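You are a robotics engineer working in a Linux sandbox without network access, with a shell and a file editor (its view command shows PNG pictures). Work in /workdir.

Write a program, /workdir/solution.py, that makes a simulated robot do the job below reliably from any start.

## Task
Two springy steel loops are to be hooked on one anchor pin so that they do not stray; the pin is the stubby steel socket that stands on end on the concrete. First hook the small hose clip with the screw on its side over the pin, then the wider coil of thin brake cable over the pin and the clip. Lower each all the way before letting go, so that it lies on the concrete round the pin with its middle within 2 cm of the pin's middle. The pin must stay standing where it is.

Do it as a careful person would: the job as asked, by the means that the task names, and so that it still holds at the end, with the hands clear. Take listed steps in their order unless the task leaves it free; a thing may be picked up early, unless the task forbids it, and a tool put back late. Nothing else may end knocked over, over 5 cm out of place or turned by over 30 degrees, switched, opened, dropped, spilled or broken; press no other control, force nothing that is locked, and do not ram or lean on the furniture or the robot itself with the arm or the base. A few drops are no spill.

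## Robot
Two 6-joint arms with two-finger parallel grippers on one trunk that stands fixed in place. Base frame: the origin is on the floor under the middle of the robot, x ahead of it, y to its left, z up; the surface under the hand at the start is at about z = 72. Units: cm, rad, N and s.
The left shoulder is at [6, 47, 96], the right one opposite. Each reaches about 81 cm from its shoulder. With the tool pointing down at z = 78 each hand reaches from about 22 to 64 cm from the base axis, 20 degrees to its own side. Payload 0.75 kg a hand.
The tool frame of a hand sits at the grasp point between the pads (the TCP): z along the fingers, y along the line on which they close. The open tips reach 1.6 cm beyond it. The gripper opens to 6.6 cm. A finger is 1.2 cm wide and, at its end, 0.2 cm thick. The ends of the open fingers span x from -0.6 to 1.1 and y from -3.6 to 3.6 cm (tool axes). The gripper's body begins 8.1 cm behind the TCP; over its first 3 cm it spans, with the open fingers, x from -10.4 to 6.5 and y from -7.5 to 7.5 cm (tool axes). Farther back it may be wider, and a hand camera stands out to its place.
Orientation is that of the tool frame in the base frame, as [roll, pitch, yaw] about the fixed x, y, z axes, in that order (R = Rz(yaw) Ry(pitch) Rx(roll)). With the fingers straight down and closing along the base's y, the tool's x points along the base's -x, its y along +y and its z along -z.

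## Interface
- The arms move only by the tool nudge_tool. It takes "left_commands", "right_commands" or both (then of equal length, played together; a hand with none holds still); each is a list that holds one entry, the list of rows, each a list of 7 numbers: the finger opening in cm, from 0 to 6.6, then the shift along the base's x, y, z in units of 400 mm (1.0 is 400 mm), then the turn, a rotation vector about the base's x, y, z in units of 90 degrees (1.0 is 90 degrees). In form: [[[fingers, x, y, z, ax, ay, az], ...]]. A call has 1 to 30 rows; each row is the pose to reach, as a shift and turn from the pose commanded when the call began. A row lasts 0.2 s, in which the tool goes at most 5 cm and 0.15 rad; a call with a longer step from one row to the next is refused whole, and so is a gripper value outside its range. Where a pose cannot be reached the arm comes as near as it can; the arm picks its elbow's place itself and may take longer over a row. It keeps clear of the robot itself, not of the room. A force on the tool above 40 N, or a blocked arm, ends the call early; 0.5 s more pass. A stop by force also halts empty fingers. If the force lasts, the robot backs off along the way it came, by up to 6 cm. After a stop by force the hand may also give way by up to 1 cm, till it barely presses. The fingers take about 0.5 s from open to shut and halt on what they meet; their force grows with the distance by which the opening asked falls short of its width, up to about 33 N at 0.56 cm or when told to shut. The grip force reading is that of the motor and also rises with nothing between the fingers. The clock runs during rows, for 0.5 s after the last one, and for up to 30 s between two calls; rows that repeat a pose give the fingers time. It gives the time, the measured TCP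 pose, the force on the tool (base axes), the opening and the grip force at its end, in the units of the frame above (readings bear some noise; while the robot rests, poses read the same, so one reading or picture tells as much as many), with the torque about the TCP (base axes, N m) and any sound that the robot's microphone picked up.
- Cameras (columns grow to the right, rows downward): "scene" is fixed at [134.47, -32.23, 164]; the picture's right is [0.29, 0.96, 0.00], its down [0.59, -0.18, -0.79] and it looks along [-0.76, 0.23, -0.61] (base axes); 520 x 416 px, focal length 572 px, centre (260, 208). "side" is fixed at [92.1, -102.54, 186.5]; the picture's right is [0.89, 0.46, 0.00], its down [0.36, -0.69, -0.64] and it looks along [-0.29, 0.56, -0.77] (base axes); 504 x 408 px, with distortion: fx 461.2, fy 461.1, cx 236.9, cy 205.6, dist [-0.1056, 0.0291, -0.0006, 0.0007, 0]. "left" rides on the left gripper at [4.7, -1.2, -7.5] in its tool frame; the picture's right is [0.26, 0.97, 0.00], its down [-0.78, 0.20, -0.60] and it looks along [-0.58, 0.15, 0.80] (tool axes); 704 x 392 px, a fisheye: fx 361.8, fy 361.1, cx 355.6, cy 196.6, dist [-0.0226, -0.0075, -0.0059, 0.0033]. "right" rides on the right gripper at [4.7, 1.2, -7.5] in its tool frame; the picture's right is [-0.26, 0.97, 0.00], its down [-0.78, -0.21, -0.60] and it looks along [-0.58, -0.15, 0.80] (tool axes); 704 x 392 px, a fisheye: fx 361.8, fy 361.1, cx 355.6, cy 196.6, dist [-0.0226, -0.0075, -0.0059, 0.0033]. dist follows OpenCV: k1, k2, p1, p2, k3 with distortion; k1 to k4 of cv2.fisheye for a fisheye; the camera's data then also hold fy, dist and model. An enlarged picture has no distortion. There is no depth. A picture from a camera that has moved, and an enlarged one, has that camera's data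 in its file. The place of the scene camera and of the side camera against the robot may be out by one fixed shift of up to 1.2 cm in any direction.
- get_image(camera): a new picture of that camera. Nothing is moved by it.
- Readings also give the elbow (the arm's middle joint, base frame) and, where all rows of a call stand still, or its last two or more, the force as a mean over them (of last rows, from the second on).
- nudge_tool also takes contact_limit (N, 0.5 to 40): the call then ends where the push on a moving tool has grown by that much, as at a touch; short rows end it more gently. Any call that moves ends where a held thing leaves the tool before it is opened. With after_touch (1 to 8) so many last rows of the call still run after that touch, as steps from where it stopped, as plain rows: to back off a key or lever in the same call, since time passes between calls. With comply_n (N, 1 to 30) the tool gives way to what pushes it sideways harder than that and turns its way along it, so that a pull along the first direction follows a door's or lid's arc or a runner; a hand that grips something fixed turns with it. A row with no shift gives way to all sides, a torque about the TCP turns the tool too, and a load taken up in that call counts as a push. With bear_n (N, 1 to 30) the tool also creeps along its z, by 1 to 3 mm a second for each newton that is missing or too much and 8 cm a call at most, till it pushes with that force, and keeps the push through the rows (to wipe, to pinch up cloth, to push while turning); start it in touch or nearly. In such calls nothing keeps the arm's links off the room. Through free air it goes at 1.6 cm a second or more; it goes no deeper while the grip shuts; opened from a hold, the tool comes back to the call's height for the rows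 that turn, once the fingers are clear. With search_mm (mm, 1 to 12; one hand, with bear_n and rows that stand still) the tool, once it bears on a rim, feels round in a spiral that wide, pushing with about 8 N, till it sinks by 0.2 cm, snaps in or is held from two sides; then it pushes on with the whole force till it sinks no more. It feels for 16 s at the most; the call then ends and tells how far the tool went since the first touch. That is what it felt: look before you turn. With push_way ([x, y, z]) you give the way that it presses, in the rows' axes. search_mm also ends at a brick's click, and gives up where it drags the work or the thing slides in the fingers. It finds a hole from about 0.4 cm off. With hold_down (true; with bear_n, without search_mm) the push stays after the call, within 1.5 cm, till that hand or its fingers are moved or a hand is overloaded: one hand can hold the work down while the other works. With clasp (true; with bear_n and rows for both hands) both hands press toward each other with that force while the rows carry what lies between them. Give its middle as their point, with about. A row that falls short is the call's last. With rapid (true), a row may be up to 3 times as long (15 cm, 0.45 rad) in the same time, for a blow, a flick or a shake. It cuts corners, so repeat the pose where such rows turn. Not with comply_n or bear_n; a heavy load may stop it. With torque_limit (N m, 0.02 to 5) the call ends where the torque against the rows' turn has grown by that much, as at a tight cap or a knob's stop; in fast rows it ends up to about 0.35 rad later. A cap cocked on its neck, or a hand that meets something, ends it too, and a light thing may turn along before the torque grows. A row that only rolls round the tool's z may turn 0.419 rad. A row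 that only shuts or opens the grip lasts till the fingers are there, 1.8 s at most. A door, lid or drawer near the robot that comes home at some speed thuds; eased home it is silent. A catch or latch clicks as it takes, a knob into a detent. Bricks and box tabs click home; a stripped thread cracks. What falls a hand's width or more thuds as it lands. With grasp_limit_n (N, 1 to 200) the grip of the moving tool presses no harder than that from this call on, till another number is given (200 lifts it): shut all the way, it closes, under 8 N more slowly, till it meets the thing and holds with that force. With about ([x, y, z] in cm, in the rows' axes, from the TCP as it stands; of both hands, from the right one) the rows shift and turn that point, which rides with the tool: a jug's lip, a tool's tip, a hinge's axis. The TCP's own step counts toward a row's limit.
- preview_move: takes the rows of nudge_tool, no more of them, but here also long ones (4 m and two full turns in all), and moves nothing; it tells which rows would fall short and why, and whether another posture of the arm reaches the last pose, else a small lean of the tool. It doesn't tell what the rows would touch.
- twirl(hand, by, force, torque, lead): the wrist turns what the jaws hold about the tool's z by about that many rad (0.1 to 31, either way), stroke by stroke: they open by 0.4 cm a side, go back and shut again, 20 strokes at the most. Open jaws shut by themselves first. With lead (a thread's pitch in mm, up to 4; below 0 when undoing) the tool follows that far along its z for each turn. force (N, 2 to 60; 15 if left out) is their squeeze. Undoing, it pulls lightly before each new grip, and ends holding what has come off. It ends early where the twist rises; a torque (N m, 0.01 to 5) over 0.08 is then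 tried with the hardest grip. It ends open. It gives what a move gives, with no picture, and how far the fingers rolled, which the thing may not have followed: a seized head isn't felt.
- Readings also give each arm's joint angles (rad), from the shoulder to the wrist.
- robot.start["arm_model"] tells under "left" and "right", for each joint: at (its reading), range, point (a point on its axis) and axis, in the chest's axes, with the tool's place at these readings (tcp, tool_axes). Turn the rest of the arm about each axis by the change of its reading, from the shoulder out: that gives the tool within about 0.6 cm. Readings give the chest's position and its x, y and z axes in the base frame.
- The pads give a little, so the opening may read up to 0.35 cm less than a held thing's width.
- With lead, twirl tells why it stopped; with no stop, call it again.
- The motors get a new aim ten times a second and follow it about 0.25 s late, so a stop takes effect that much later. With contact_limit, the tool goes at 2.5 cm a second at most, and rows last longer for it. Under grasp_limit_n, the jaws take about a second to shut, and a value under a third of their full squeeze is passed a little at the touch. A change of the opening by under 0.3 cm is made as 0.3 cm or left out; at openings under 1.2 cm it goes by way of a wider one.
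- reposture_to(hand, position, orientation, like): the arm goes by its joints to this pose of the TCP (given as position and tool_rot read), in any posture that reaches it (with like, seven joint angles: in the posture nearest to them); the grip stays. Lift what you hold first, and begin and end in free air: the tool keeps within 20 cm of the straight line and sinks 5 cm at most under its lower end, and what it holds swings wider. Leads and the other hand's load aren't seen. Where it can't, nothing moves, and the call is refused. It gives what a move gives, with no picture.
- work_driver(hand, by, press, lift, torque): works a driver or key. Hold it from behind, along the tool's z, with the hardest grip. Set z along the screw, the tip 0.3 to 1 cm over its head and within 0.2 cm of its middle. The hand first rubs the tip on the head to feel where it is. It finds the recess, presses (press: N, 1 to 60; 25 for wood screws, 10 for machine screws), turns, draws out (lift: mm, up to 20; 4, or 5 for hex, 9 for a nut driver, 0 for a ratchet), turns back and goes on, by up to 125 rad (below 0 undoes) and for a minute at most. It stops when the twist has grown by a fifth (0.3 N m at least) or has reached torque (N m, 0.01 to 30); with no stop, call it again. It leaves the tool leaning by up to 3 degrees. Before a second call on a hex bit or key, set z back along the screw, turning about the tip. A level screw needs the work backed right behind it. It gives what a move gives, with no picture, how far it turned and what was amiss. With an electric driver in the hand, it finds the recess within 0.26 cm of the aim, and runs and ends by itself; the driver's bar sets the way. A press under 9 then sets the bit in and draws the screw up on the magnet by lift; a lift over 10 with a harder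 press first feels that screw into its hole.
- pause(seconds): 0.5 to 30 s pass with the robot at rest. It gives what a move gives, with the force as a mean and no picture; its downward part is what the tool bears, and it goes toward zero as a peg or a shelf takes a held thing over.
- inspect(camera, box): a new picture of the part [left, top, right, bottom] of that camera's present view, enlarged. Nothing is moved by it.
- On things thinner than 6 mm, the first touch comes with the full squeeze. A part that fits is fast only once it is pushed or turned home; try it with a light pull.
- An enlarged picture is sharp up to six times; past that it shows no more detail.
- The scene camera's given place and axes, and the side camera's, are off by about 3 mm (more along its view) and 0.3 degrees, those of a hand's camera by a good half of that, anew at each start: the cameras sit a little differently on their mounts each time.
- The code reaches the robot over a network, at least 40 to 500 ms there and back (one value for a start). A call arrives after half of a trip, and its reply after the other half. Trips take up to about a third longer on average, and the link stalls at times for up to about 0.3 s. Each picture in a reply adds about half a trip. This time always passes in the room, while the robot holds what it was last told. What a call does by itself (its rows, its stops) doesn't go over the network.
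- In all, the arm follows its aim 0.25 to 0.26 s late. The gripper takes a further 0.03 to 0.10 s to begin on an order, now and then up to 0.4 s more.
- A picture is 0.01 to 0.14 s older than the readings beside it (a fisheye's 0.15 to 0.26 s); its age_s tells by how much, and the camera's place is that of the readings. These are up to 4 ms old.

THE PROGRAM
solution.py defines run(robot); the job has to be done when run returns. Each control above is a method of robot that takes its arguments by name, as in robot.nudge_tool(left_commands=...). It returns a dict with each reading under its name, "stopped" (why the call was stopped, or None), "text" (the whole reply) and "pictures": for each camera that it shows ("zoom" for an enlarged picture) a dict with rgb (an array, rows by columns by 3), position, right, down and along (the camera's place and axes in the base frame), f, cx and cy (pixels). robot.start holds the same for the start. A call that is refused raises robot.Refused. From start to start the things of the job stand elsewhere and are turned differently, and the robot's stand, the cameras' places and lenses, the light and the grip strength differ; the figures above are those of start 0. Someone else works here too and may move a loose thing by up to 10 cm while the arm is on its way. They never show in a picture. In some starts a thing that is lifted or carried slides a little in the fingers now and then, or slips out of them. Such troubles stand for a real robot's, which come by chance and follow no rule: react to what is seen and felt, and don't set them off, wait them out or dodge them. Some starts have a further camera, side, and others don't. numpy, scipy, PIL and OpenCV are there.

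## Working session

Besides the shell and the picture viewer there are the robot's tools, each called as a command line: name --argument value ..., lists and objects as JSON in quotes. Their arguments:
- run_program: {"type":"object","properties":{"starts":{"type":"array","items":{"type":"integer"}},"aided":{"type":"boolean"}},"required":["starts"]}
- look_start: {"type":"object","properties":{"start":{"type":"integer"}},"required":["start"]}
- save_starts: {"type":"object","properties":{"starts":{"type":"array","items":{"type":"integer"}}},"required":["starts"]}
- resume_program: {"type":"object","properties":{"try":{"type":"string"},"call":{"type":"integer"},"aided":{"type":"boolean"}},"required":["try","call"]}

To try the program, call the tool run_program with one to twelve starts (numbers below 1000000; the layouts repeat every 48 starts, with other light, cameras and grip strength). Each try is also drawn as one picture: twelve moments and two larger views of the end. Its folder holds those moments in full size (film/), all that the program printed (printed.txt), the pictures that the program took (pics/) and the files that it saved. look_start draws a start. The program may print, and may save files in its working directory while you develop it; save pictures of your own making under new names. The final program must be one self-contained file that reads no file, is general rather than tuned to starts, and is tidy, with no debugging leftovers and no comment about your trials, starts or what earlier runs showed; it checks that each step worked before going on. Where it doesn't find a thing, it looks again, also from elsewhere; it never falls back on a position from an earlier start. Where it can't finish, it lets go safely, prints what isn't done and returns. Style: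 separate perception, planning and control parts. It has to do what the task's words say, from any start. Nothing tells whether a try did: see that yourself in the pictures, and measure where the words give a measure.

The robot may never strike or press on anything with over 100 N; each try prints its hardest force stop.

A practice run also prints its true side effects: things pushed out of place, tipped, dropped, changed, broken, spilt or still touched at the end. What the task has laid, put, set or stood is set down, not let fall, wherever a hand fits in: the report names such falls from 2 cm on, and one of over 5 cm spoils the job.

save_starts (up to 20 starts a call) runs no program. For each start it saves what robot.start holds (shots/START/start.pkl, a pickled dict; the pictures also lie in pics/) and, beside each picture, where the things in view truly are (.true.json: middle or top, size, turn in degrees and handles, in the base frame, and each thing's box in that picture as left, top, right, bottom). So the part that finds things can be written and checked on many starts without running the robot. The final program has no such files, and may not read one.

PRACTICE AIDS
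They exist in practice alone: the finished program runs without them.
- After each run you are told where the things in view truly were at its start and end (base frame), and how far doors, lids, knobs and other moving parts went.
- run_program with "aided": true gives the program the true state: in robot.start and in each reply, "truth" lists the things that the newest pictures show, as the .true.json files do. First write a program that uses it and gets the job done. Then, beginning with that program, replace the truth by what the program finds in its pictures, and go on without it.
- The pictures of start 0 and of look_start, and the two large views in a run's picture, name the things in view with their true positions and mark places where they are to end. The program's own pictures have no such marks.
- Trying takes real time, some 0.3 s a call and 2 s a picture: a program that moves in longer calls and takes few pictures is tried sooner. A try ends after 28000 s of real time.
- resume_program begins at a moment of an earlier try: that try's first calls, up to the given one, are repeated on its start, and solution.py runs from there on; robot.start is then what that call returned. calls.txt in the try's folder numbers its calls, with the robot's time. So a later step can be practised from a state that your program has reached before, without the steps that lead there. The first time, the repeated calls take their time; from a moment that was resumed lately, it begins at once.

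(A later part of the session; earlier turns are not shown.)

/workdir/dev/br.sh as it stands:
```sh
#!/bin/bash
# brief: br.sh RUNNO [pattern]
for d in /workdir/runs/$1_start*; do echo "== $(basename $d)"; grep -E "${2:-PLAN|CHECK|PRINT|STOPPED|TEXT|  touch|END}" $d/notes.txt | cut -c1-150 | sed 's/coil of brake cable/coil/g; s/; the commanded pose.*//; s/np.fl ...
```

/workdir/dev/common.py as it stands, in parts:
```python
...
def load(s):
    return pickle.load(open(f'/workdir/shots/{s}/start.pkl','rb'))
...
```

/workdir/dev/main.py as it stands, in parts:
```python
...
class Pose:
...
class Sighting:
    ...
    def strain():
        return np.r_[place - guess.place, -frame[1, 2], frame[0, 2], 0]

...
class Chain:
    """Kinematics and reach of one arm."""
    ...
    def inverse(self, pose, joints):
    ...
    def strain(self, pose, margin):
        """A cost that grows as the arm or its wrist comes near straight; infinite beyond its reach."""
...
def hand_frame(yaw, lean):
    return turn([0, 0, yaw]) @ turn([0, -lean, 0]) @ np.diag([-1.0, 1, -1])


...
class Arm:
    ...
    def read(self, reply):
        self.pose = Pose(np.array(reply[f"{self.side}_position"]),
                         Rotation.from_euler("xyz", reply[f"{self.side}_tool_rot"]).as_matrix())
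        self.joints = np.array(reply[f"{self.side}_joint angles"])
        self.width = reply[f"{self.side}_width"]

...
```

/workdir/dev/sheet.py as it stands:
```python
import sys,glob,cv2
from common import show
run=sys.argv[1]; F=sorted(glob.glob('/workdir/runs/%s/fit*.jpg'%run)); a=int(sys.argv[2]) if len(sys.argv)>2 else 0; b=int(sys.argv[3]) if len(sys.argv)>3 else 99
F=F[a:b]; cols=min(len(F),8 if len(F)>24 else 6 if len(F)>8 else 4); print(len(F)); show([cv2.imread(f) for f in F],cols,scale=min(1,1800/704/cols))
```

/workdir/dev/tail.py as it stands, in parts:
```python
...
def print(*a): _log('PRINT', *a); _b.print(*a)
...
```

run_program --starts '[37,12,16,22]' --aided true

```text
start 37: the program ran to its end; ended at 339 s after 191 calls; force stops 0; side effects: none; picture: runs/011_start37/film.png
truly, at the start (base frame, cm): hose clip middle [57.8, 7.3, 72.6], turned 156.0 degrees; concrete work stage top [65.0, 12.0, 72.0], turned -90.0 degrees; coiled brake cable middle [35.6, -10.7, 72.2], turned -43.0 degrees; socket middle [56.3, -2.2, 73.4], turned -90.0 degrees; 13 mm spanner middle [64.1, -29.0, 72.3], turned -177.0 degrees; pliers handle middle [66.8, -22.0, 72.6], turned to 0.0 degrees (shut 0.0, open 28.0); pliers handle middle [67.7, -16.4, 72.5], turned to 0.0 degrees (shut 0.0, open 28.0); black pliers middle [67.5, -17.5, 72.5], turned 10.0 degrees; red pliers middle [67.3, -24.2, 72.6], turned 2.0 degrees; screwdriver middle [70.8, 21.0, 72.8], turned -152.0 degrees; open tin middle [33.0, -49.0, 75.7], turned -90.0 degrees; steel pin middle [72.9, 5.1, 72.3], turned -177.0 degrees
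truly, at the end (base frame, cm): hose clip middle [57.0, -2.0, 72.6], turned 101.0 degrees; concrete work stage top [65.0, 12.0, 72.0], turned -90.0 degrees; coiled brake cable middle [57.3, -2.0, 72.2], turned -118.0 degrees; open tin middle [33.0, -49.0, 75.7], turned -90.0 degrees; pedal middle [41.3, -64.1, 73.0], turned -10.0 degrees; 13 mm spanner middle [64.1, -29.0, 72.3], turned -177.0 degrees; pedal platform middle [41.0, -65.4, 73.0], turned to 0.0 degrees (shut 0.0, open 360.0); red pliers middle [67.3, -24.2, 72.6], turned 2.0 degrees; pliers handle middle [66.8, -22.0, 72.6], turned to 0.0 degrees (shut 0.0, open 28.0); screwdriver middle [70.8, 21.0, 72.8], turned -152.0 degrees
truly, parts that move: pliers handle turns from 0 (shut) to 28 (open) degrees: 0 at the start, 0 to 0 on the way, 0 at the end; pliers handle turns from 0 (shut) to 28 (open) degrees: 0 at the start, 0 to 0 on the way, 0 at the end; pedal platform turns from 0 (shut) to 360 (open) degrees: 0 at the start, 0 to 0 on the way, 0 at the end; pliers handle turns from 0 (shut) to 28 (open) degrees: 0 at the start, 0 to 0 on the way, 0 at the end
Trying the hose clip again: stopped in row 6 (left hand): the held thing left the tool; the commanded pose is now the measured one
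Both loops lie round the pin.

start 12: the program ran to its end; ended at 257 s after 138 calls; force stops 0; side effects: none; picture: runs/011_start12/film.png
truly, at the start (base frame, cm): hose clip middle [54.1, 20.8, 72.6], turned 150.0 degrees; concrete work stage top [60.0, 17.0, 72.0], turned -90.0 degrees; coiled brake cable middle [41.9, -13.1, 72.2], turned -41.0 degrees; socket middle [51.7, 5.3, 73.4], turned -90.0 degrees; screwdriver middle [65.8, 26.1, 72.8], turned -152.0 degrees; 13 mm spanner middle [59.1, -24.0, 72.3], turned -177.0 degrees; pliers handle middle [61.8, -17.0, 72.6], turned to 0.0 degrees (shut 0.0, open 28.0); pliers handle middle [62.7, -11.4, 72.5], turned to 0.0 degrees (shut 0.0, open 28.0); red pliers middle [62.3, -19.2, 72.6], turned 2.0 degrees; black pliers middle [62.5, -12.5, 72.5], turned 10.0 degrees; 22 mm washer middle [71.2, 30.4, 72.1], turned -90.0 degrees; steel pin middle [67.9, 10.1, 72.3], turned -177.0 degrees; open tin middle [28.0, -44.0, 75.7], turned -90.0 degrees; 10 mm spanner middle [73.0, 17.8, 72.3], turned 152.0 degrees; freewheel middle [74.8, -20.9, 73.9], turned -80.0 degrees; crank dust cap middle [75.0, 20.0, 72.4], turned -90.0 degrees
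truly, at the end (base frame, cm): hose clip middle [52.1, 4.8, 72.6], turned 76.0 degrees; concrete work stage top [60.0, 17.0, 72.0], turned -90.0 degrees; coiled brake cable middle [52.4, 5.3, 72.2], turned -127.0 degrees; open tin middle [28.0, -44.0, 75.7], turned -90.0 degrees; pedal middle [36.3, -59.1, 73.0], turned -10.0 degrees; pedal platform middle [36.0, -60.4, 73.0], turned to 0.0 degrees (shut 0.0, open 360.0); 13 mm spanner middle [59.1, -24.0, 72.3], turned -177.0 degrees; screwdriver middle [65.8, 26.1, 72.8], turned -152.0 degrees; red pliers middle [62.3, -19.2, 72.6], turned 2.0 degrees; socket middle [51.7, 5.3, 73.4], turned -90.0 degrees; pliers handle middle [61.8, -17.0, 72.6], turned to 0.0 degrees (shut 0.0, open 28.0); grease jar middle [67.6, -44.5, 77.3], turned -90.0 degrees; black pliers middle [62.5, -12.5, 72.5], turned 10.0 degrees; pliers handle middle [62.7, -11.4, 72.5], turned to 0.0 degrees (shut 0.0, open 28.0)
truly, parts that move: pliers handle turns from 0 (shut) to 28 (open) degrees: 0 at the start, 0 to 0 on the way, 0 at the end; pliers handle turns from 0 (shut) to 28 (open) degrees: 0 at the start, 0 to 0 on the way, 0 at the end; pedal platform turns from 0 (shut) to 360 (open) degrees: 0 at the start, 0 to 0 on the way, 0 at the end; pliers handle turns from 0 (shut) to 28 (open) degrees: 0 at the start, 0 to 0 on the way, 0 at the end
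Trying the hose clip again: the hose clip is not where it was
Both loops lie round the pin.

start 16: the program ran to its end; ended at 321 s after 191 calls; force stops 0; side effects: none; picture: runs/011_start16/film.png
truly, at the start (base frame, cm): hose clip middle [35.7, 11.9, 72.6], turned -126.0 degrees; concrete work stage top [60.0, 2.0, 72.0], turned -90.0 degrees; coiled brake cable middle [53.4, -16.1, 72.2], turned -27.0 degrees; socket middle [54.2, -5.2, 73.4], turned -90.0 degrees; pliers handle middle [61.8, -32.0, 72.6], turned to 0.0 degrees (shut 0.0, open 28.0); pliers handle middle [62.7, -26.4, 72.5], turned to 0.0 degrees (shut 0.0, open 28.0); 13 mm spanner middle [59.1, -39.0, 72.3], turned -177.0 degrees; black pliers middle [62.5, -27.5, 72.5], turned 10.0 degrees; red pliers middle [62.3, -34.2, 72.6], turned 2.0 degrees; screwdriver middle [65.8, 11.1, 72.8], turned -152.0 degrees; open tin middle [28.0, -59.0, 75.7], turned -90.0 degrees; steel pin middle [67.9, -4.9, 72.3], turned -177.0 degrees; freewheel middle [74.8, -35.9, 73.9], turned -80.0 degrees
truly, at the end (base frame, cm): hose clip middle [54.3, -4.8, 72.6], turned -115.0 degrees; concrete work stage top [60.0, 2.0, 72.0], turned -90.0 degrees; coiled brake cable middle [54.2, -5.1, 72.2], turned -23.0 degrees; open tin middle [28.0, -59.0, 75.7], turned -90.0 degrees; 13 mm spanner middle [59.1, -39.0, 72.3], turned -177.0 degrees; pliers handle middle [61.8, -32.0, 72.6], turned to 0.0 degrees (shut 0.0, open 28.0); red pliers middle [62.3, -34.2, 72.6], turned 2.0 degrees; black pliers middle [62.5, -27.5, 72.5], turned 10.0 degrees; pliers handle middle [62.7, -26.4, 72.5], turned to 0.0 degrees (shut 0.0, open 28.0); socket middle [54.2, -5.2, 73.4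], turned -90.0 degrees; grease brush middle [33.8, 69.8, 72.6], turned -6.0 degrees; screwdriver middle [65.8, 11.1, 72.8], turned -152.0 degrees
truly, parts that move: pliers handle turns from 0 (shut) to 28 (open) degrees: 0 at the start, 0 to 0 on the way, 0 at the end; pliers handle turns from 0 (shut) to 28 (open) degrees: 0 at the start, 0 to 0 on the way, 0 at the end; twist shifter turns from 0 (shut) to 100 (open) degrees: 0 at the start, 0 to 0 on the way, 0 at the end; bell lever turns from 0 (shut) to 35 (open) degrees: -0 at the start, -0 to -0 on the way, -0 at the end; rear brake lever turns from 0 (shut) to 20 (open) degrees: -0 at the start, -0 to -0 on the way, -0 at the end; pliers handle turns from 0 (shut) to 28 (open) degrees: 0 at the start, 0 to 0 on the way, 0 at the end; sliding jaw slides from 0 (shut) to 30 (open) mm: 24 at the start, 24 to 24 on the way, 24 at the end
Trying the coil of brake cable again: the hand does not meet the concrete
Both loops lie round the pin.

start 22: the program ran to its end; ended at 373 s after 191 calls; force stops 0; side effects: none; picture: runs/011_start22/film.png
truly, at the start (base frame, cm): hose clip middle [45.6, 6.5, 72.6], turned 106.0 degrees; concrete work stage top [65.0, 12.0, 72.0], turned -90.0 degrees; coiled brake cable middle [44.1, -5.4, 72.2], turned 140.0 degrees; screwdriver middle [70.8, 21.0, 72.8], turned -152.0 degrees; socket middle [57.4, 1.3, 73.4], turned -90.0 degrees; 13 mm spanner middle [64.1, -29.0, 72.3], turned -177.0 degrees; pliers handle middle [66.8, -22.0, 72.6], turned to 0.0 degrees (shut 0.0, open 28.0); open tin middle [33.0, -49.0, 75.7], turned -90.0 degrees; red pliers middle [67.3, -24.2, 72.6], turned 2.0 degrees; pliers handle middle [67.7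, -16.4, 72.5], turned to 0.0 degrees (shut 0.0, open 28.0); black pliers middle [67.5, -17.5, 72.5], turned 10.0 degrees; 22 mm washer middle [76.2, 25.4, 72.1], turned -90.0 degrees; steel pin middle [72.9, 5.1, 72.3], turned -177.0 degrees; 10 mm spanner middle [78.0, 12.8, 72.3], turned 152.0 degrees; crank dust cap middle [80.0, 15.0, 72.4], turned -90.0 degrees
truly, at the end (base frame, cm): hose clip middle [57.8, 0.7, 72.6], turned 58.0 degrees; concrete work stage top [65.0, 12.0, 72.0], turned -90.0 degrees; coiled brake cable middle [57.3, 0.3, 72.2], turned -158.0 degrees; open tin middle [33.0, -49.0, 75.7], turned -90.0 degrees; pedal middle [41.3, -64.1, 73.0], turned -10.0 degrees; 13 mm spanner middle [64.1, -29.0, 72.3], turned -177.0 degrees; pedal platform middle [41.0, -65.4, 73.0], turned to 0.0 degrees (shut 0.0, open 360.0); red pliers middle [67.3, -24.2, 72.6], turned 2.0 degrees; pliers handle middle [66.8, -22.0, 72.6], turned to 0.0 degrees (shut 0.0, open 28.0); screwdriver middle [70.8, 21.0, 72.8], turned -152.0 degrees
truly, parts that move: pliers handle turns from 0 (shut) to 28 (open) degrees: 0 at the start, 0 to 0 on the way, 0 at the end; pliers handle turns from 0 (shut) to 28 (open) degrees: 0 at the start, 0 to 0 on the way, 0 at the end; pedal platform turns from 0 (shut) to 360 (open) degrees: 0 at the start, 0 to 0 on the way, 0 at the end; pliers handle turns from 0 (shut) to 28 (open) degrees: 0 at the start, 0 to 0 on the way, 0 at the end
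Trying the coil of brake cable again: the coil of brake cable is not where it was
Trying the coil of brake cable again: the coil of brake cable is held up on its way down
Both loops lie round the pin.
```

```bash
cd /workdir; dev/br.sh 011; n=$(grep "does not meet" runs/011_start16/notes.txt | awk '{print $1}'); awk -v n=$n '$1>=n-26 && $1<=n' runs/011_start16/notes.txt | cut -c1-170;  n=$(grep "held up" runs/011_start22/notes.txt | awk '{print $1}'); awk -v n=$n '$1>=n-34 && $1<=n-12' runs/011_start22/notes.txt | cut -c1-170
```

```text
== 011_start12
 19 PLAN hose clip left pin [51.32  5.49 72.  ] lean 14.0 yaws [-94. -42.] aside -0.0 open 6.6 lift 0.0 off [0. 0. 0.] cost 2.2 screw 60.0
 24 PRINT Trying the hose clip again: the hose clip is not where it was
 32 PLAN hose clip left pin [51.35  5.5  72.  ] lean 14.0 yaws [ 58. -42.] aside -0.0 open 6.6 lift 0.0 off [0. 0. 0.] cost 2.5 screw 88.0
 46   touch 0.03
 73   touch -0.21
 78 CHECK hose clip True [ 0.06 -0.48  0.  ] gap []
 81 PLAN coil right pin [51.3   5.54 72.  ] lean 35.0 yaws [108.  17.] aside 3.98 open 2.4 lift 0.0 off [ 0.6 -0.6  0. ] cost 8.4 screw
 97   touch -0.05
129   touch -0.55
137 CHECK hose clip True [ 0.05 -0.33  0.  ] gap []
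137 CHECK coil True [0.78 0.06 0.  ] gap [(0.71)]
137 PRINT Both loops lie round the pin.
138 END real 586
== 011_start16
 27 PLAN hose clip right pin [53.89 -4.93 72.  ] lean 24.0 yaws [55. 65.] aside -0.41 open 6.6 lift 0.0 off [0. 0. 0.] cost 6.5 screw 146.0
 45   touch -0.15
 71   touch 0.16
 76 CHECK hose clip True [0.5  0.29 0.  ] gap []
 78 PLAN coil right pin [53.85 -5.   72.  ] lean 18.0 yaws [ 65. -15.] aside 3.98 open 2.4 lift 0.0 off [-0.3  0.   0. ] cost 5.6 screw
 90   touch 0.67
135   touch 0.11
138 PRINT Trying the coil again: the hand does not meet the concrete
141 CHECK hose clip True [0.51 0.3  0.  ] gap []
143 PLAN coil right pin [53.83 -5.02 72.  ] lean 21.0 yaws [ 97. 113.] aside -3.98 open 2.4 lift 0.0 off [-0.3  0.   0. ] cost 7.1 scre
158   touch -0.11
184   touch -0.39
190 CHECK hose clip True [0.49 0.29 0.  ] gap []
190 CHECK coil True [-0.07  0.12  0.  ] gap [(0.68)]
190 PRINT Both loops lie round the pin.
191 END real 742
== 011_start22
 19 PLAN hose clip left pin [57.52  2.52 72.  ] lean 32.0 yaws [ 18. -33.] aside -0.0 open 6.6 lift 0.0 off [0. 0. 0.] cost 5.3 screw 20.0
 36   touch -0.08
 61   touch -0.2
 66 CHECK hose clip True [ 0.09 -0.37  0.  ] gap []
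 69 PLAN coil left pin [57.46  2.49 72.  ] lean 28.0 yaws [ -6. -25.] aside -3.98 open 2.4 lift 0.0 off [ 0.6 -0.3  0. ] cost 8.0 screw
 77 PRINT Trying the coil again: the coil is not where it was
 80 CHECK hose clip True [ 0.09 -0.37  0.  ] gap []
 83 PLAN coil left pin [57.43  2.48 72.  ] lean 28.0 yaws [-97. -25.] aside -3.98 open 2.4 lift 0.0 off [ 0.6 -0.3  0. ] cost 7.6 screw
 99   touch -0.11
117   touch 2.63
131   touch 0.03
134 PRINT Trying the coil again: the coil is held up on its way down
137 CHECK hose clip True [ 0.1  -0.38  0.  ] gap []
140 PLAN coil left pin [57.44  2.47 72.  ] lean 28.0 yaws [-120.  -49.] aside 3.98 open 2.4 lift 0.0 off [ 0.3 -0.9  0. ] cost 9.9 scre
158   touch 0.19
184   touch -0.16
190 CHECK hose clip True [ 0.07 -0.38  0.  ] gap []
190 CHECK coil True [-0.  -1.1  0. ] gap [(0.28)]
190 PRINT Both loops lie round the pin.
191 END real 829
== 011_start37
 17 PLAN hose clip left pin [56.91 -1.72 72.  ] lean 42.0 yaws [-78. -52.] aside -0.38 open 6.6 lift 0.0 off [0. 0. 0.] cost 15.7 screw 62.0
 31   touch 0.28
 33 STOPPED stopped in row 6 (left hand): the held thing left the tool
 36 PRINT Trying the hose clip again: stopped in row 6 (left hand): the held thing left the tool
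 44 PLAN hose clip left RELAY [36.  1. 72.] lean 24.0 yaws [ -30. -121.] aside -0.4 open 6.6 lift 0.0 off [0. 0. 0.] cost 6.5 screw 60.0
 59   touch 0.35
 79   touch -0.13
 87 PLAN hose clip right pin [56.43 -2.35 72.  ] lean 28.0 yaws [ 2. 42.] aside -0.0 open 6.6 lift 0.0 off [0. 0. 0.] cost 4.6 screw 332.0
104   touch -0.02
131   touch -0.28
136 CHECK hose clip True [0.37 0.22 0.  ] gap []
138 PLAN coil right pin [56.37 -2.4  72.  ] lean 28.0 yaws [115.  18.] aside 3.98 open 2.4 lift 0.0 off [0.9 0.  0. ] cost 7.3 screw 0.
155   touch -0.2
184   touch -0.25
190 CHECK hose clip True [0.63 0.36 0.  ] gap []
190 CHECK coil True [1.37 0.3  0.  ] gap [(0.8)]
190 PRINT Both loops lie round the pin.
191 END real 750
112 r to [52.17 -8.31 75.87] err [-0.07  0.03 -0.01] [ 0.2  0.1 -0. ] q [1.05 0.9  1.06] F [-4.4, -5.5, 4.0] w 0.58 
113 r to [52.17 -8.31 75.62] err [0.01 0.1  0.1 ] [ 0.3 -0.1 -0. ] q [1.05 0.89 1.06] F [-18.0, -19.8, 4.9] w 0.58 
114 r to [52.17 -8.31 75.37] err [0.04 0.12 0.19] [ 0.3 -0.1 -0. ] q [1.06 0.88 1.06] F [-19.2, -19.1, 4.0] w 0.58 
115 r to [52.17 -8.31 75.12] err [0.15 0.21 0.36] [ 0.5 -0.3  0. ] q [1.06 0.88 1.05] F [-7.7, -7.0, 4.4] w 0.58 
116 r to [52.17 -8.31 74.87] err [0.03 0.12 0.06] [ 0.3 -0.1  0. ] q [1.07 0.88 1.04] F [0.1, 0.3, 3.0] w 0.58 
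117 r to [52.17 -8.31 74.62] err [-0.19 -0.08 -0.1 ] [-0.   0.2  0.1] q [1.07 0.9  1.04] F [0.5, 0.3, 4.7] w 0.58 
118 r to [52.17 -8.31 74.37] err [-0.08  0.01  0.1 ] [-0.   0.2  0. ] q [1.08 0.89 1.04] F [-18.0, -18.1, 6.7] w 0.58 
119 r to [52.17 -8.31 74.12] err [0.03 0.15 0.14] [0.3 0.  0.1] q [1.08 0.88 1.04] F [-18.1, -18.2, 6.0] w 0.58 
120 r to [52.17 -8.31 73.87] err [0.15 0.3  0.28] [ 0.7 -0.3  0.1] q [1.09 0.88 1.03] F [1.1, 1.9, 3.6] w 0.58 
121 r to [52.17 -8.31 73.62] err [0.11 0.25 0.32] [ 0.6 -0.4  0.3] q [1.09 0.88 1.02] F [17.8, 18.3, 6.1] w 0.58 
121 > back_out
122 r to [52.28 -8.06 77.62] err [-0.14 -0.12 -0.28] [-0.4  0.5 -0.1] q [1.03 0.88 1.09] F [14.0, 14.5, -8.2] w 0.58 
123 r to [ 57.31 -17.54  77.91] err [ 0.15 -0.06  0.3 ] [ 0.2 -0.1 -0.3] q [0.9  1.11 0.9 ] F [-20.2, -9.3, 2.8] w 0.58 
123 > set_down 
123 > touch  
124 r to [ 57.31 -17.54  76.91] err [0.23 0.06 0.23] [ 0.1 -0.7  0.1] q [0.92 1.11 0.88] F [-15.9, -8.1, 4.4] w 0.58 
125 r to [ 57.31 -17.54  76.61] err [0.16 0.19 0.33] [ 0.1 -0.6  0.2] q [0.93 1.11 0.88] F [-5.0, -2.9, 4.9] w 0.58 
126 r to [ 57.31 -17.54  76.31] err [-0.02 -0.06  0.12] [ 0.3 -0.2 -0.2] q [0.93 1.12 0.87] F [4.3, 2.2, 5.0] w 0.58 
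127 r to [ 57.31 -17.54  76.01] err [-0.06 -0.12  0.1 ] [-0.  -0.  -0.2] q [0.94 1.11 0.87] F [-19.9, -9.3, 5.2] w 0.58 
128 r to [ 57.31 -17.54  75.31] err [ 0.21 -0.04  0.29] [ 0.1 -0.6 -0.2] q [0.95 1.11 0.85] F [-11.9, -6.5, 5.0] w 0.58 
129 r to [ 57.31 -17.54  74.71] err [ 0.12 -0.03  0.16] [ 0.1 -0.4 -0.1] q [0.96 1.11 0.84] F [-18.7, -10.2, 5.6] w 0.58 
130 r to [ 57.31 -17.54  74.41] err [0.1  0.01 0.26] [ 0.  -0.2  0.2] q [0.97 1.1  0.85] F [-13.7, -6.8, 4.5] w 0.58 
131 r to [ 57.31 -17.54  74.16] err [0.18 0.13 0.33] [ 0.2 -0.4  0. ] q [0.98 1.1  0.84] F [-5.7, -3.8, 5.2] w 0.58 
132 r to [ 57.31 -17.54  73.91] err [0.01 0.06 0.11] [ 0.2 -0.3  0.2] q [0.98 1.11 0.83] F [-2.4, -1.7, 4.4] w 0.58 
133 r to [ 57.31 -17.54  73.66] err [0.02 0.07 0.35] [ 0.2 -0.2  0.2] q [0.98 1.1  0.83] F [-19.9, -9.8, 7.7] w 0.58 
134 r to [ 57.31 -17.54  73.41] err [0.41 0.17 0.61] [ 0.2 -1.1 -0.2] q [0.98 1.1  0.82] F [-7.5, -3.4, 6.5] w 0.58 
135   touch 0.11
135 > fingers 
136   width 1.48 0.1
137 r to [ 57.67 -17.38  80.61] err [ 0.01 -0.02 -0.01] [-0.2 -0.2  0. ] q [0.86 1.1  0.93] F [-0.1, 0.1, -8.9] w 1.48 
138 r to [ 57.68 -17.4   80.61] err [0.   0.   0.06] [-0.  -0.1 -0. ] q [0.86 1.1  0.93] F [0.9, -1.2, -9.3] w 1.48 
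138 PRINT Trying the coil of brake cable again: the hand does not meet the concrete
138 > look_closely pin  
100   width 0.56 21.6
101 l to [43.37 -2.11 76.95] err [ 0.04  0.04 -0.09] [0.1 0.2 0. ] q [0.99 1.03 0.87] F [2.7, -3.1, -8.8] w 0.56 
101 > check_hold
102   find coil of brake cable g [39.4  -2.08 75.06] 0.7 -> [0.75] [0.16 0.96 0.09] [ 4. -4.] true err [0.17 0.67 0.25] tilt 0 
102   find coil of brake cable g [39.4  -2.08 75.06] 1.0 -> [0.76] [0.19 1.01 0.13] [ 4. -5.] true err [0.2  0.71 0.29] tilt 0 P
102   held [ 1.24 -3.94  1.29] [ 4. -4.]
102 > carry
103 l to [43.41 -2.07 78.22] err [-0.03  0.12 -0.13] [ 0.3 -0.1  0.1] q [0.96 1.04 0.88] F [16.1, -15.7, -8.0] w 0.56 
104 l to [53.31  2.44 78.22] err [ 0.08 -0.09  0.23] [-0.5 -0.3 -0.1] q [0.98 1.   0.69] F [-17.4, 15.2, 3.7] w 0.56 
104 > check_hold
105   find coil of brake cable g [49.91  0.44 76.72] 0.7 -> [0.75] [-0.13  0.13  0.07] [ 4. -1.] true err [-0.1   0.66  0.1 ] tilt 1 
105   find coil of brake cable g [49.91  0.44 76.72] 1.0 -> [0.75] [-0.11  0.12  0.09] [ 5. -1.] true err [-0.08  0.66  0.12] tilt 1 P
105   held [ 1.37 -3.97  1.14] [ 4. -1.]
105 > line_up
106 l to [58.73  6.88 78.08] err [-0.1  -0.    0.12] [-0.   0.2 -0.2] q [1.04 0.88 0.76] F [-21.1, 18.3, 4.0] w 0.56 
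107   find pin g [57.43  2.48 72.14] 1.4 -> [0.84] [-0.06 -0.68  0.05] [2. 1.] true err [0.01 0.52 0.19] tilt 0 
108 l to [60.18  4.78 77.93] err [-0.06 -0.02 -0.06] [ 0.1  0.1 -0.2] q [1.2  0.56 0.91] F [-15.2, 13.7, 3.4] w 0.56 
109   find pin g [57.37  1.8  72.19] 0.7 -> [0.79] [-0.08 -0.1   0.06] [2. 1.] true err [-0.06  0.42  0.24] tilt 0 
109 > check_hold
110   find coil of brake cable g [57.83  1.45 76.22] 0.7 -> [0.77] [ 0.05  0.04 -0.01] [4. 1.] true err [0.   0.49 0.11] tilt 1 
110   find coil of brake cable g [57.83  1.45 76.22] 1.0 -> [0.77] [ 0.08  0.05 -0.02] [5. 1.] true err [0.03 0.5  0.09] tilt 1 P
110   held [ 1.34 -3.91  1.17] [4. 1.]
111 l to [60.04  4.66 77.59] err [-0.03  0.05 -0.21] [-0.1 -0.  -0.3] q [1.2  0.58 0.89] F [5.9, -4.9, 3.4] w 0.56 
112 l to [60.04  4.66 77.59] err [-0.01 -0.05 -0.04] [ 0.2  0.2 -0.2] q [1.21 0.55 0.92] F [-25.4, 22.8, 4.3] w 0.56 
112 > set_down 
112 > touch  
113 l to [60.04  4.66 77.19] err [ 0.03 -0.12  0.37] [-0.2 -0.1 -0.3] q [1.21 0.56 0.9 ] F [4.2, -2.9, 5.6] w 0.56 
114 l to [60.04  4.66 76.89] err [-0.08 -0.05 -0.04] [-0.1 -0.  -0.4] q [1.21 0.57 0.89] F [5.7, -4.1, 3.7] w 0.56 
115 l to [60.04  4.66 76.59] err [-0.01 -0.05  0.17] [-0.1  0.   0.1] q [1.23 0.55 0.9 ] F [-25.1, 21.8, 4.6] w 0.56 
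116 l to [60.04  4.66 76.29] err [ 0.21 -0.17  0.53] [-0.4 -0.8  0.1] q [1.23 0.56 0.88] F [-0.3, 1.2, 5.0] w 0.56 
117   touch 2.63
117 > back_out
118 l to [60.25  4.53 77.55] err [-0.15  0.13 -0.36] [0.4 0.6 0.2] q [1.22 0.55 0.9 ] F [20.9, -17.1, -6.9] w 0.56 
119 l to [43.37 -2.11 77.95] err [ 0.16 -0.07  0.29] [-0.2 -0.4  0.2] q [0.96 1.03 0.87] F [-10.4, 11.4, 3.9] w 0.56 
119 > set_down 
119 > touch  
120 l to [43.37 -2.11 76.95] err [ 0.21 -0.22  0.38] [-0.4 -0.5  0. ] q [0.99 1.02 0.86] F [-3.4, 4.1, 5.5] w 0.56 
121 l to [43.37 -2.11 76.65] err [ 0.01  0.01 -0.1 ] [-0.  -0.2  0.1] q [0.99 1.03 0.85] F [-1.6, 3.2, 4.5] w 0.56 
122 l to [43.37 -2.11 76.35] err [ 0.01 -0.09  0.13] [ 0.1  0.  -0.3] q [1.   1.02 0.86] F [-16.5, 17.4, 5.6] w 0.56 
```

```bash
cd /workdir; awk '$1>=78 && $1<=112' runs/011_start16/notes.txt | cut -c1-170 | sed 's/coil of brake cable/coil/'; grep -n "find" runs/011_start16/notes.txt | grep -v " P$" | awk '{print NR-1":"$2}' | tr '\n' ' '; ls runs/011_start16/fit*.jpg | wc -l
```

```text
 78   find coil g [ 53.35 -15.66  72.  ] 2 -> [0.98] [ 0.16 -0.08  0.14] [-1.  0.] true err [0.11 0.36 0.14] tilt 0 
 78   find coil g [ 53.35 -15.66  72.  ] 2 -> [0.98] [ 0.16 -0.06  0.08] [-2.  1.] true err [0.11 0.38 0.08] tilt 0 P
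 78 PLAN coil right pin [53.85 -5.   72.  ] lean 18.0 yaws [ 65. -15.] aside 3.98 open 2.4 lift 0.0 off [-0.3  0.   0. ] cost 5.6 screw 0.0
 78 > pick
 79 r to [ 55.79 -20.03  81.78] err [-0.09 -0.16 -0.12] [-0.1 -0.1 -0.1] q [0.75 1.27 0.9 ] F [11.6, 5.2, -6.8] w 2.32 
 80 r to [ 55.79 -20.03  77.98] err [-0.02 -0.12 -0.01] [ 0.  -0.1 -0.1] q [0.82 1.28 0.82] F [2.4, 1.6, 5.8] w 2.32 
 81   find coil g [ 53.4  -15.69  72.  ] 1.5 -> [0.76] [ 0.22 -0.52  0.14] [-1.  1.] true err [ 0.22 -0.1   0.14] tilt 0 
 81   find coil g [ 53.4  -15.69  72.  ] 1.5 -> [0.77] [ 0.11 -0.42  0.12] [-11. -10.] true err [ 0.07 -0.04  0.11] tilt 0 P
 82 r to [ 57.16 -18.04  77.53] err [0.02 0.1  0.  ] [-0.   0.1 -0.1] q [0.9  1.13 0.89] F [-20.7, -10.4, 3.9] w 2.32 
 83 r to [ 57.16 -18.04  75.83] err [-0.08  0.03 -0.05] [ 0.1 -0.1 -0.1] q [0.93 1.14 0.85] F [3.5, 1.0, 4.8] w 2.32 
 84   find coil g [ 53.62 -16.21  72.14] 0.5 -> [0.79] [-0.03  0.11  0.01] [-5. -3.] true err [ 0.17 -0.01  0.15] tilt 0 
 84   find coil g [ 53.62 -16.21  72.14] 1.0 -> [0.83] [-0.16  0.04  0.08] [-10.  -5.] true err [ 0.03 -0.09  0.22] tilt 0 P
 85 r to [ 57.11 -17.68  75.51] err [ 0.03  0.08 -0.02] [-0.1  0.1 -0.1] q [0.95 1.12 0.86] F [-21.0, -11.6, 4.1] w 2.32 
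 85 > touch  
 86 r to [ 57.11 -17.68  74.21] err [-0.06  0.02  0.02] [ 0.  -0.1 -0.2] q [0.96 1.13 0.83] F [5.5, 2.0, 4.8] w 2.32 
 87 r to [ 57.11 -17.68  73.71] err [-0.04  0.08  0.21] [ 0.3 -0.2 -0.1] q [0.97 1.13 0.82] F [-11.4, -4.9, 6.6] w 2.32 
 88 r to [ 57.11 -17.68  73.46] err [0.05 0.1  0.43] [ 0.3 -0.1 -0. ] q [0.98 1.12 0.82] F [-22.3, -9.4, 8.6] w 2.29 
 89 r to [ 57.11 -17.68  73.21] err [0.21 0.13 0.67] [ 0.3 -0.3  0. ] q [0.98 1.11 0.82] F [-21.8, -11.2, 12.2] w 2.26 
 90   touch 0.67
 90 > fingers 
 91   width 0.67 32.9
 92 r to [ 57.31 -17.54  76.91] err [ 0.07  0.   -0.07] [ 0.  -0.1 -0.1] q [0.93 1.11 0.88] F [21.3, 11.1, -8.9] w 0.61 
 92 > check_hold
 93   find coil g [ 53.74 -16.02  75.85] 0.7 -> [0.6] [ 0.3   0.13 -0.4 ] [-2. -1.] true err [ 0.03 -0.2   0.35] tilt 5 
 93   find coil g [ 53.74 -16.02  75.85] 1.0 -> [0.61] [ 0.27  0.13 -0.44] [-2. -2.] true err [-0.   -0.2   0.31] tilt 5 P
 93   held [0.32 3.73 1.35] [-2. -1.]
 93 > carry
 94 r to [ 57.38 -17.54  77.74] err [-0.05 -0.02 -0.  ] [0.  0.  0.1] q [0.91 1.11 0.9 ] F [5.7, 3.0, -7.9] w 0.61 
 95 r to [ 56.14 -15.27  77.74] err [-0.05 -0.02 -0.08] [-0.1 -0.   0. ] q [0.88 1.18 0.8 ] F [21.9, 13.0, -6.8] w 0.61 
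 95 > check_hold
 96   find coil g [ 53.52 -12.59  76.27] 0.7 -> [0.63] [ 0.19  0.06 -0.21] [ 4. -0.] true err [ 0.02 -0.03  0.27] tilt 4 
 96   find coil g [ 53.52 -12.59  76.27] 1.0 -> [0.64] [ 0.12  0.24 -0.84] [15. -2.] true err [-0.01  0.15 -0.37] tilt 4 P
 96   held [0.21 3.64 1.6 ] [ 4. -0.]
 96 > line_up
 97 r to [51.87 -8.31 78.02] err [-0.05 -0.02  0.1 ] [-0.   0.1 -0.1] q [1.   0.91 1.09] F [-19.1, -20.5, 4.0] w 0.58 
 98   find pin g [53.85 -5.   72.13] 1.4 -> [0.61] [-0.12  0.28  0.16] [-2. -1.] true err [-0.5   0.46  0.29] tilt 0 
 99 r to [52.27 -8.13 78.08] err [ 0.07 -0.02  0.01] [-0.  -0.1 -0.1] q [1.02 0.87 1.11] F [-21.6, -20.3, 2.8] w 0.58 
100   find pin g [53.73 -4.72 72.29] 0.7 -> [0.63] [ 0.06 -0.   -0.01] [-2. -1.] true err [-0.45  0.46  0.28] tilt 0 
100 > check_hold
101   find coil g [53.54 -4.7  76.5 ] 0.7 -> [0.62] [-0.05  0.17 -0.28] [ 8. -8.] true err [-0.58  0.44 -0.08] tilt 2 
101   find coil g [53.54 -4.7  76.5 ] 1.0 -> [0.66] [ 0.16  0.21 -0.65] [  7. -13.] true err [-0.38  0.46 -0.45] tilt 2 P
101   held [0.31 3.88 2.24] [  7. -13.]
102 r to [52.17 -8.31 79.02] err [-0.   -0.09 -0.23] [-0.1  0.2 -0. ] q [1.   0.88 1.12] F [19.9, 20.1, -8.6] w 0.58 
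103 r to [52.17 -8.31 79.02] err [-0.06 -0.16 -0.16] [-0.2  0.3 -0.5] q [1.   0.89 1.12] F [21.0, 22.0, -7.3] w 0.58 
104 r to [52.17 -8.31 79.02] err [-0.08 -0.05 -0.03] [ 0.2  0.4 -0.1] q [0.99 0.89 1.12] F [2.7, 1.9, -6.5] w 0.58 
104 > set_down 
104 > touch  
105 r to [52.17 -8.31 78.62] err [0.15 0.12 0.34] [ 0.7 -0.4 -0.1] q [1.   0.89 1.1 ] F [-10.8, -12.4, 4.3] w 0.58 
106 r to [52.17 -8.31 78.32] err [0.13 0.13 0.36] [ 0.5 -0.1 -0.2] q [1.   0.89 1.11] F [-7.4, -8.0, 3.9] w 0.58 
107 r to [52.17 -8.31 78.02] err [-0.15 -0.14 -0.32] [-0.1  0.2  0.1] q [1.01 0.9  1.09] F [-15.9, -17.5, 2.8] w 0.58 
108 r to [52.17 -8.31 77.72] err [-0.04 -0.03  0.05] [-0.1  0.1  0. ] q [1.02 0.89 1.1 ] F [-15.1, -15.0, 2.9] w 0.58 
109 r to [52.17 -8.31 77.02] err [0.09 0.14 0.25] [ 0.3 -0.2  0.1] q [1.03 0.89 1.08] F [-15.0, -14.8, 5.1] w 0.58 
110 r to [52.17 -8.31 76.42] err [-0.06  0.03  0.12] [ 0.4 -0.1  0. ] q [1.03 0.9  1.06] F [3.7, 3.4, 5.5] w 0.58 
111 r to [52.17 -8.31 76.12] err [0.03 0.06 0.12] [ 0.1  0.1 -0.1] q [1.04 0.89 1.07] F [-20.4, -20.8, 3.6] w 0.58 
112 r to [52.17 -8.31 75.87] err [-0.07  0.03 -0.01] [ 0.2  0.1 -0. ] q [1.05 0.9  1.06] F [-4.4, -5.5, 4.0] w 0.58 
0:4 1:6 2:8 3:10 4:13 5:15 6:15 7:15 8:18 9:18 10:18 11:18 12:18 13:18 14:21 15:23 16:25 17:27 18:30 19:35 20:48 21:52 22:54 23:56 24:57 25:75 26:76 27:78 28:81 29:84 30:93 31:96 32:98 33:find 34:find 35:find 36:find 37:find 38:find 39:find 40:find 41:find 42:find 43:find 44:find 45:find 46:find 47:find 52
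```

```bash
cd /workdir/dev; cat > lim.py <<'E'
from common import *
import main as M, re, glob
np.set_printoptions(precision=3,suppress=True,linewidth=200)
st=load(22); print(st['arm_model']['left']['range'], st['arm_model']['left']['at'])
ch=M.Chain(st,'left'); print(ch.least_rise, ch.span, ch.shoulder)
for z in (77.6,76.3,74.2):
    p=M.Pose(np.array([60.04,4.66,z]),M.hand_frame(np.radians(-25),np.radians(28)))
    print(z,ch.inverse(p,ch.readings+[0,.7,-.7,0,0,0]),ch.strain(p,0.3),ch.strain(p,0.8))
for f in sorted(glob.glob('/workdir/runs/01*/notes.txt')):
    q=[[float(x) for x in m.split()] for m in re.findall(r' q \[([^\]]*)\]',open(f).read())]
    q=np.array(q); print(f[14:-10],q.max(0),q.min(0))
E
python lim.py
```

```text
[[-3.05433, 3.05433], [-1.81514, 1.22173], [0.0, 0.0], [0.03491, 3.10669], [-3.05433, 3.05433], [-1.8326, 2.19911], [-3.05433, 3.05433]] [0.57264, 0.29461, 0.0, 1.58965, -0.00035, 1.26885, 0.5702]
0.15312272377305147 60.58064020577848 [ 5.999 46.999 96.01 ]
77.6 [ 0.7    1.207  0.562 -0.156  0.906  0.33 ] inf inf
76.3 [ 0.7    1.231  0.556 -0.158  0.887  0.334] inf inf
74.2 [ 0.7    1.277  0.536 -0.162  0.862  0.339] inf inf
010_start0 [1.05 2.11 1.79] [-0.15  0.82  0.73]
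010_start12 [1.08 2.11 1.79] [-0.14  0.81  0.83]
010_start13 [1.04 2.11 1.79] [-0.15  0.87  0.73]
010_start16 [1.15 2.1  1.78] [-0.15  0.72  0.64]
010_start37 [1.2  2.11 1.78] [-0.14  0.84  0.15]
010_start45 [1.17 2.29 1.78] [-0.14  0.84  0.31]
011_start12 [1.17 2.11 1.78] [-0.14  0.81  0.37]
011_start16 [1.16 2.11 1.78] [-0.14  0.69  0.66]
011_start22 [1.23 2.11 1.79] [-0.14  0.55  0.62]
011_start37 [1.19 2.12 1.77] [-0.15  0.72  0.54]
```

```bash
cd /workdir/dev; python sheet.py 011_start16 27 39
```

```text
12
```

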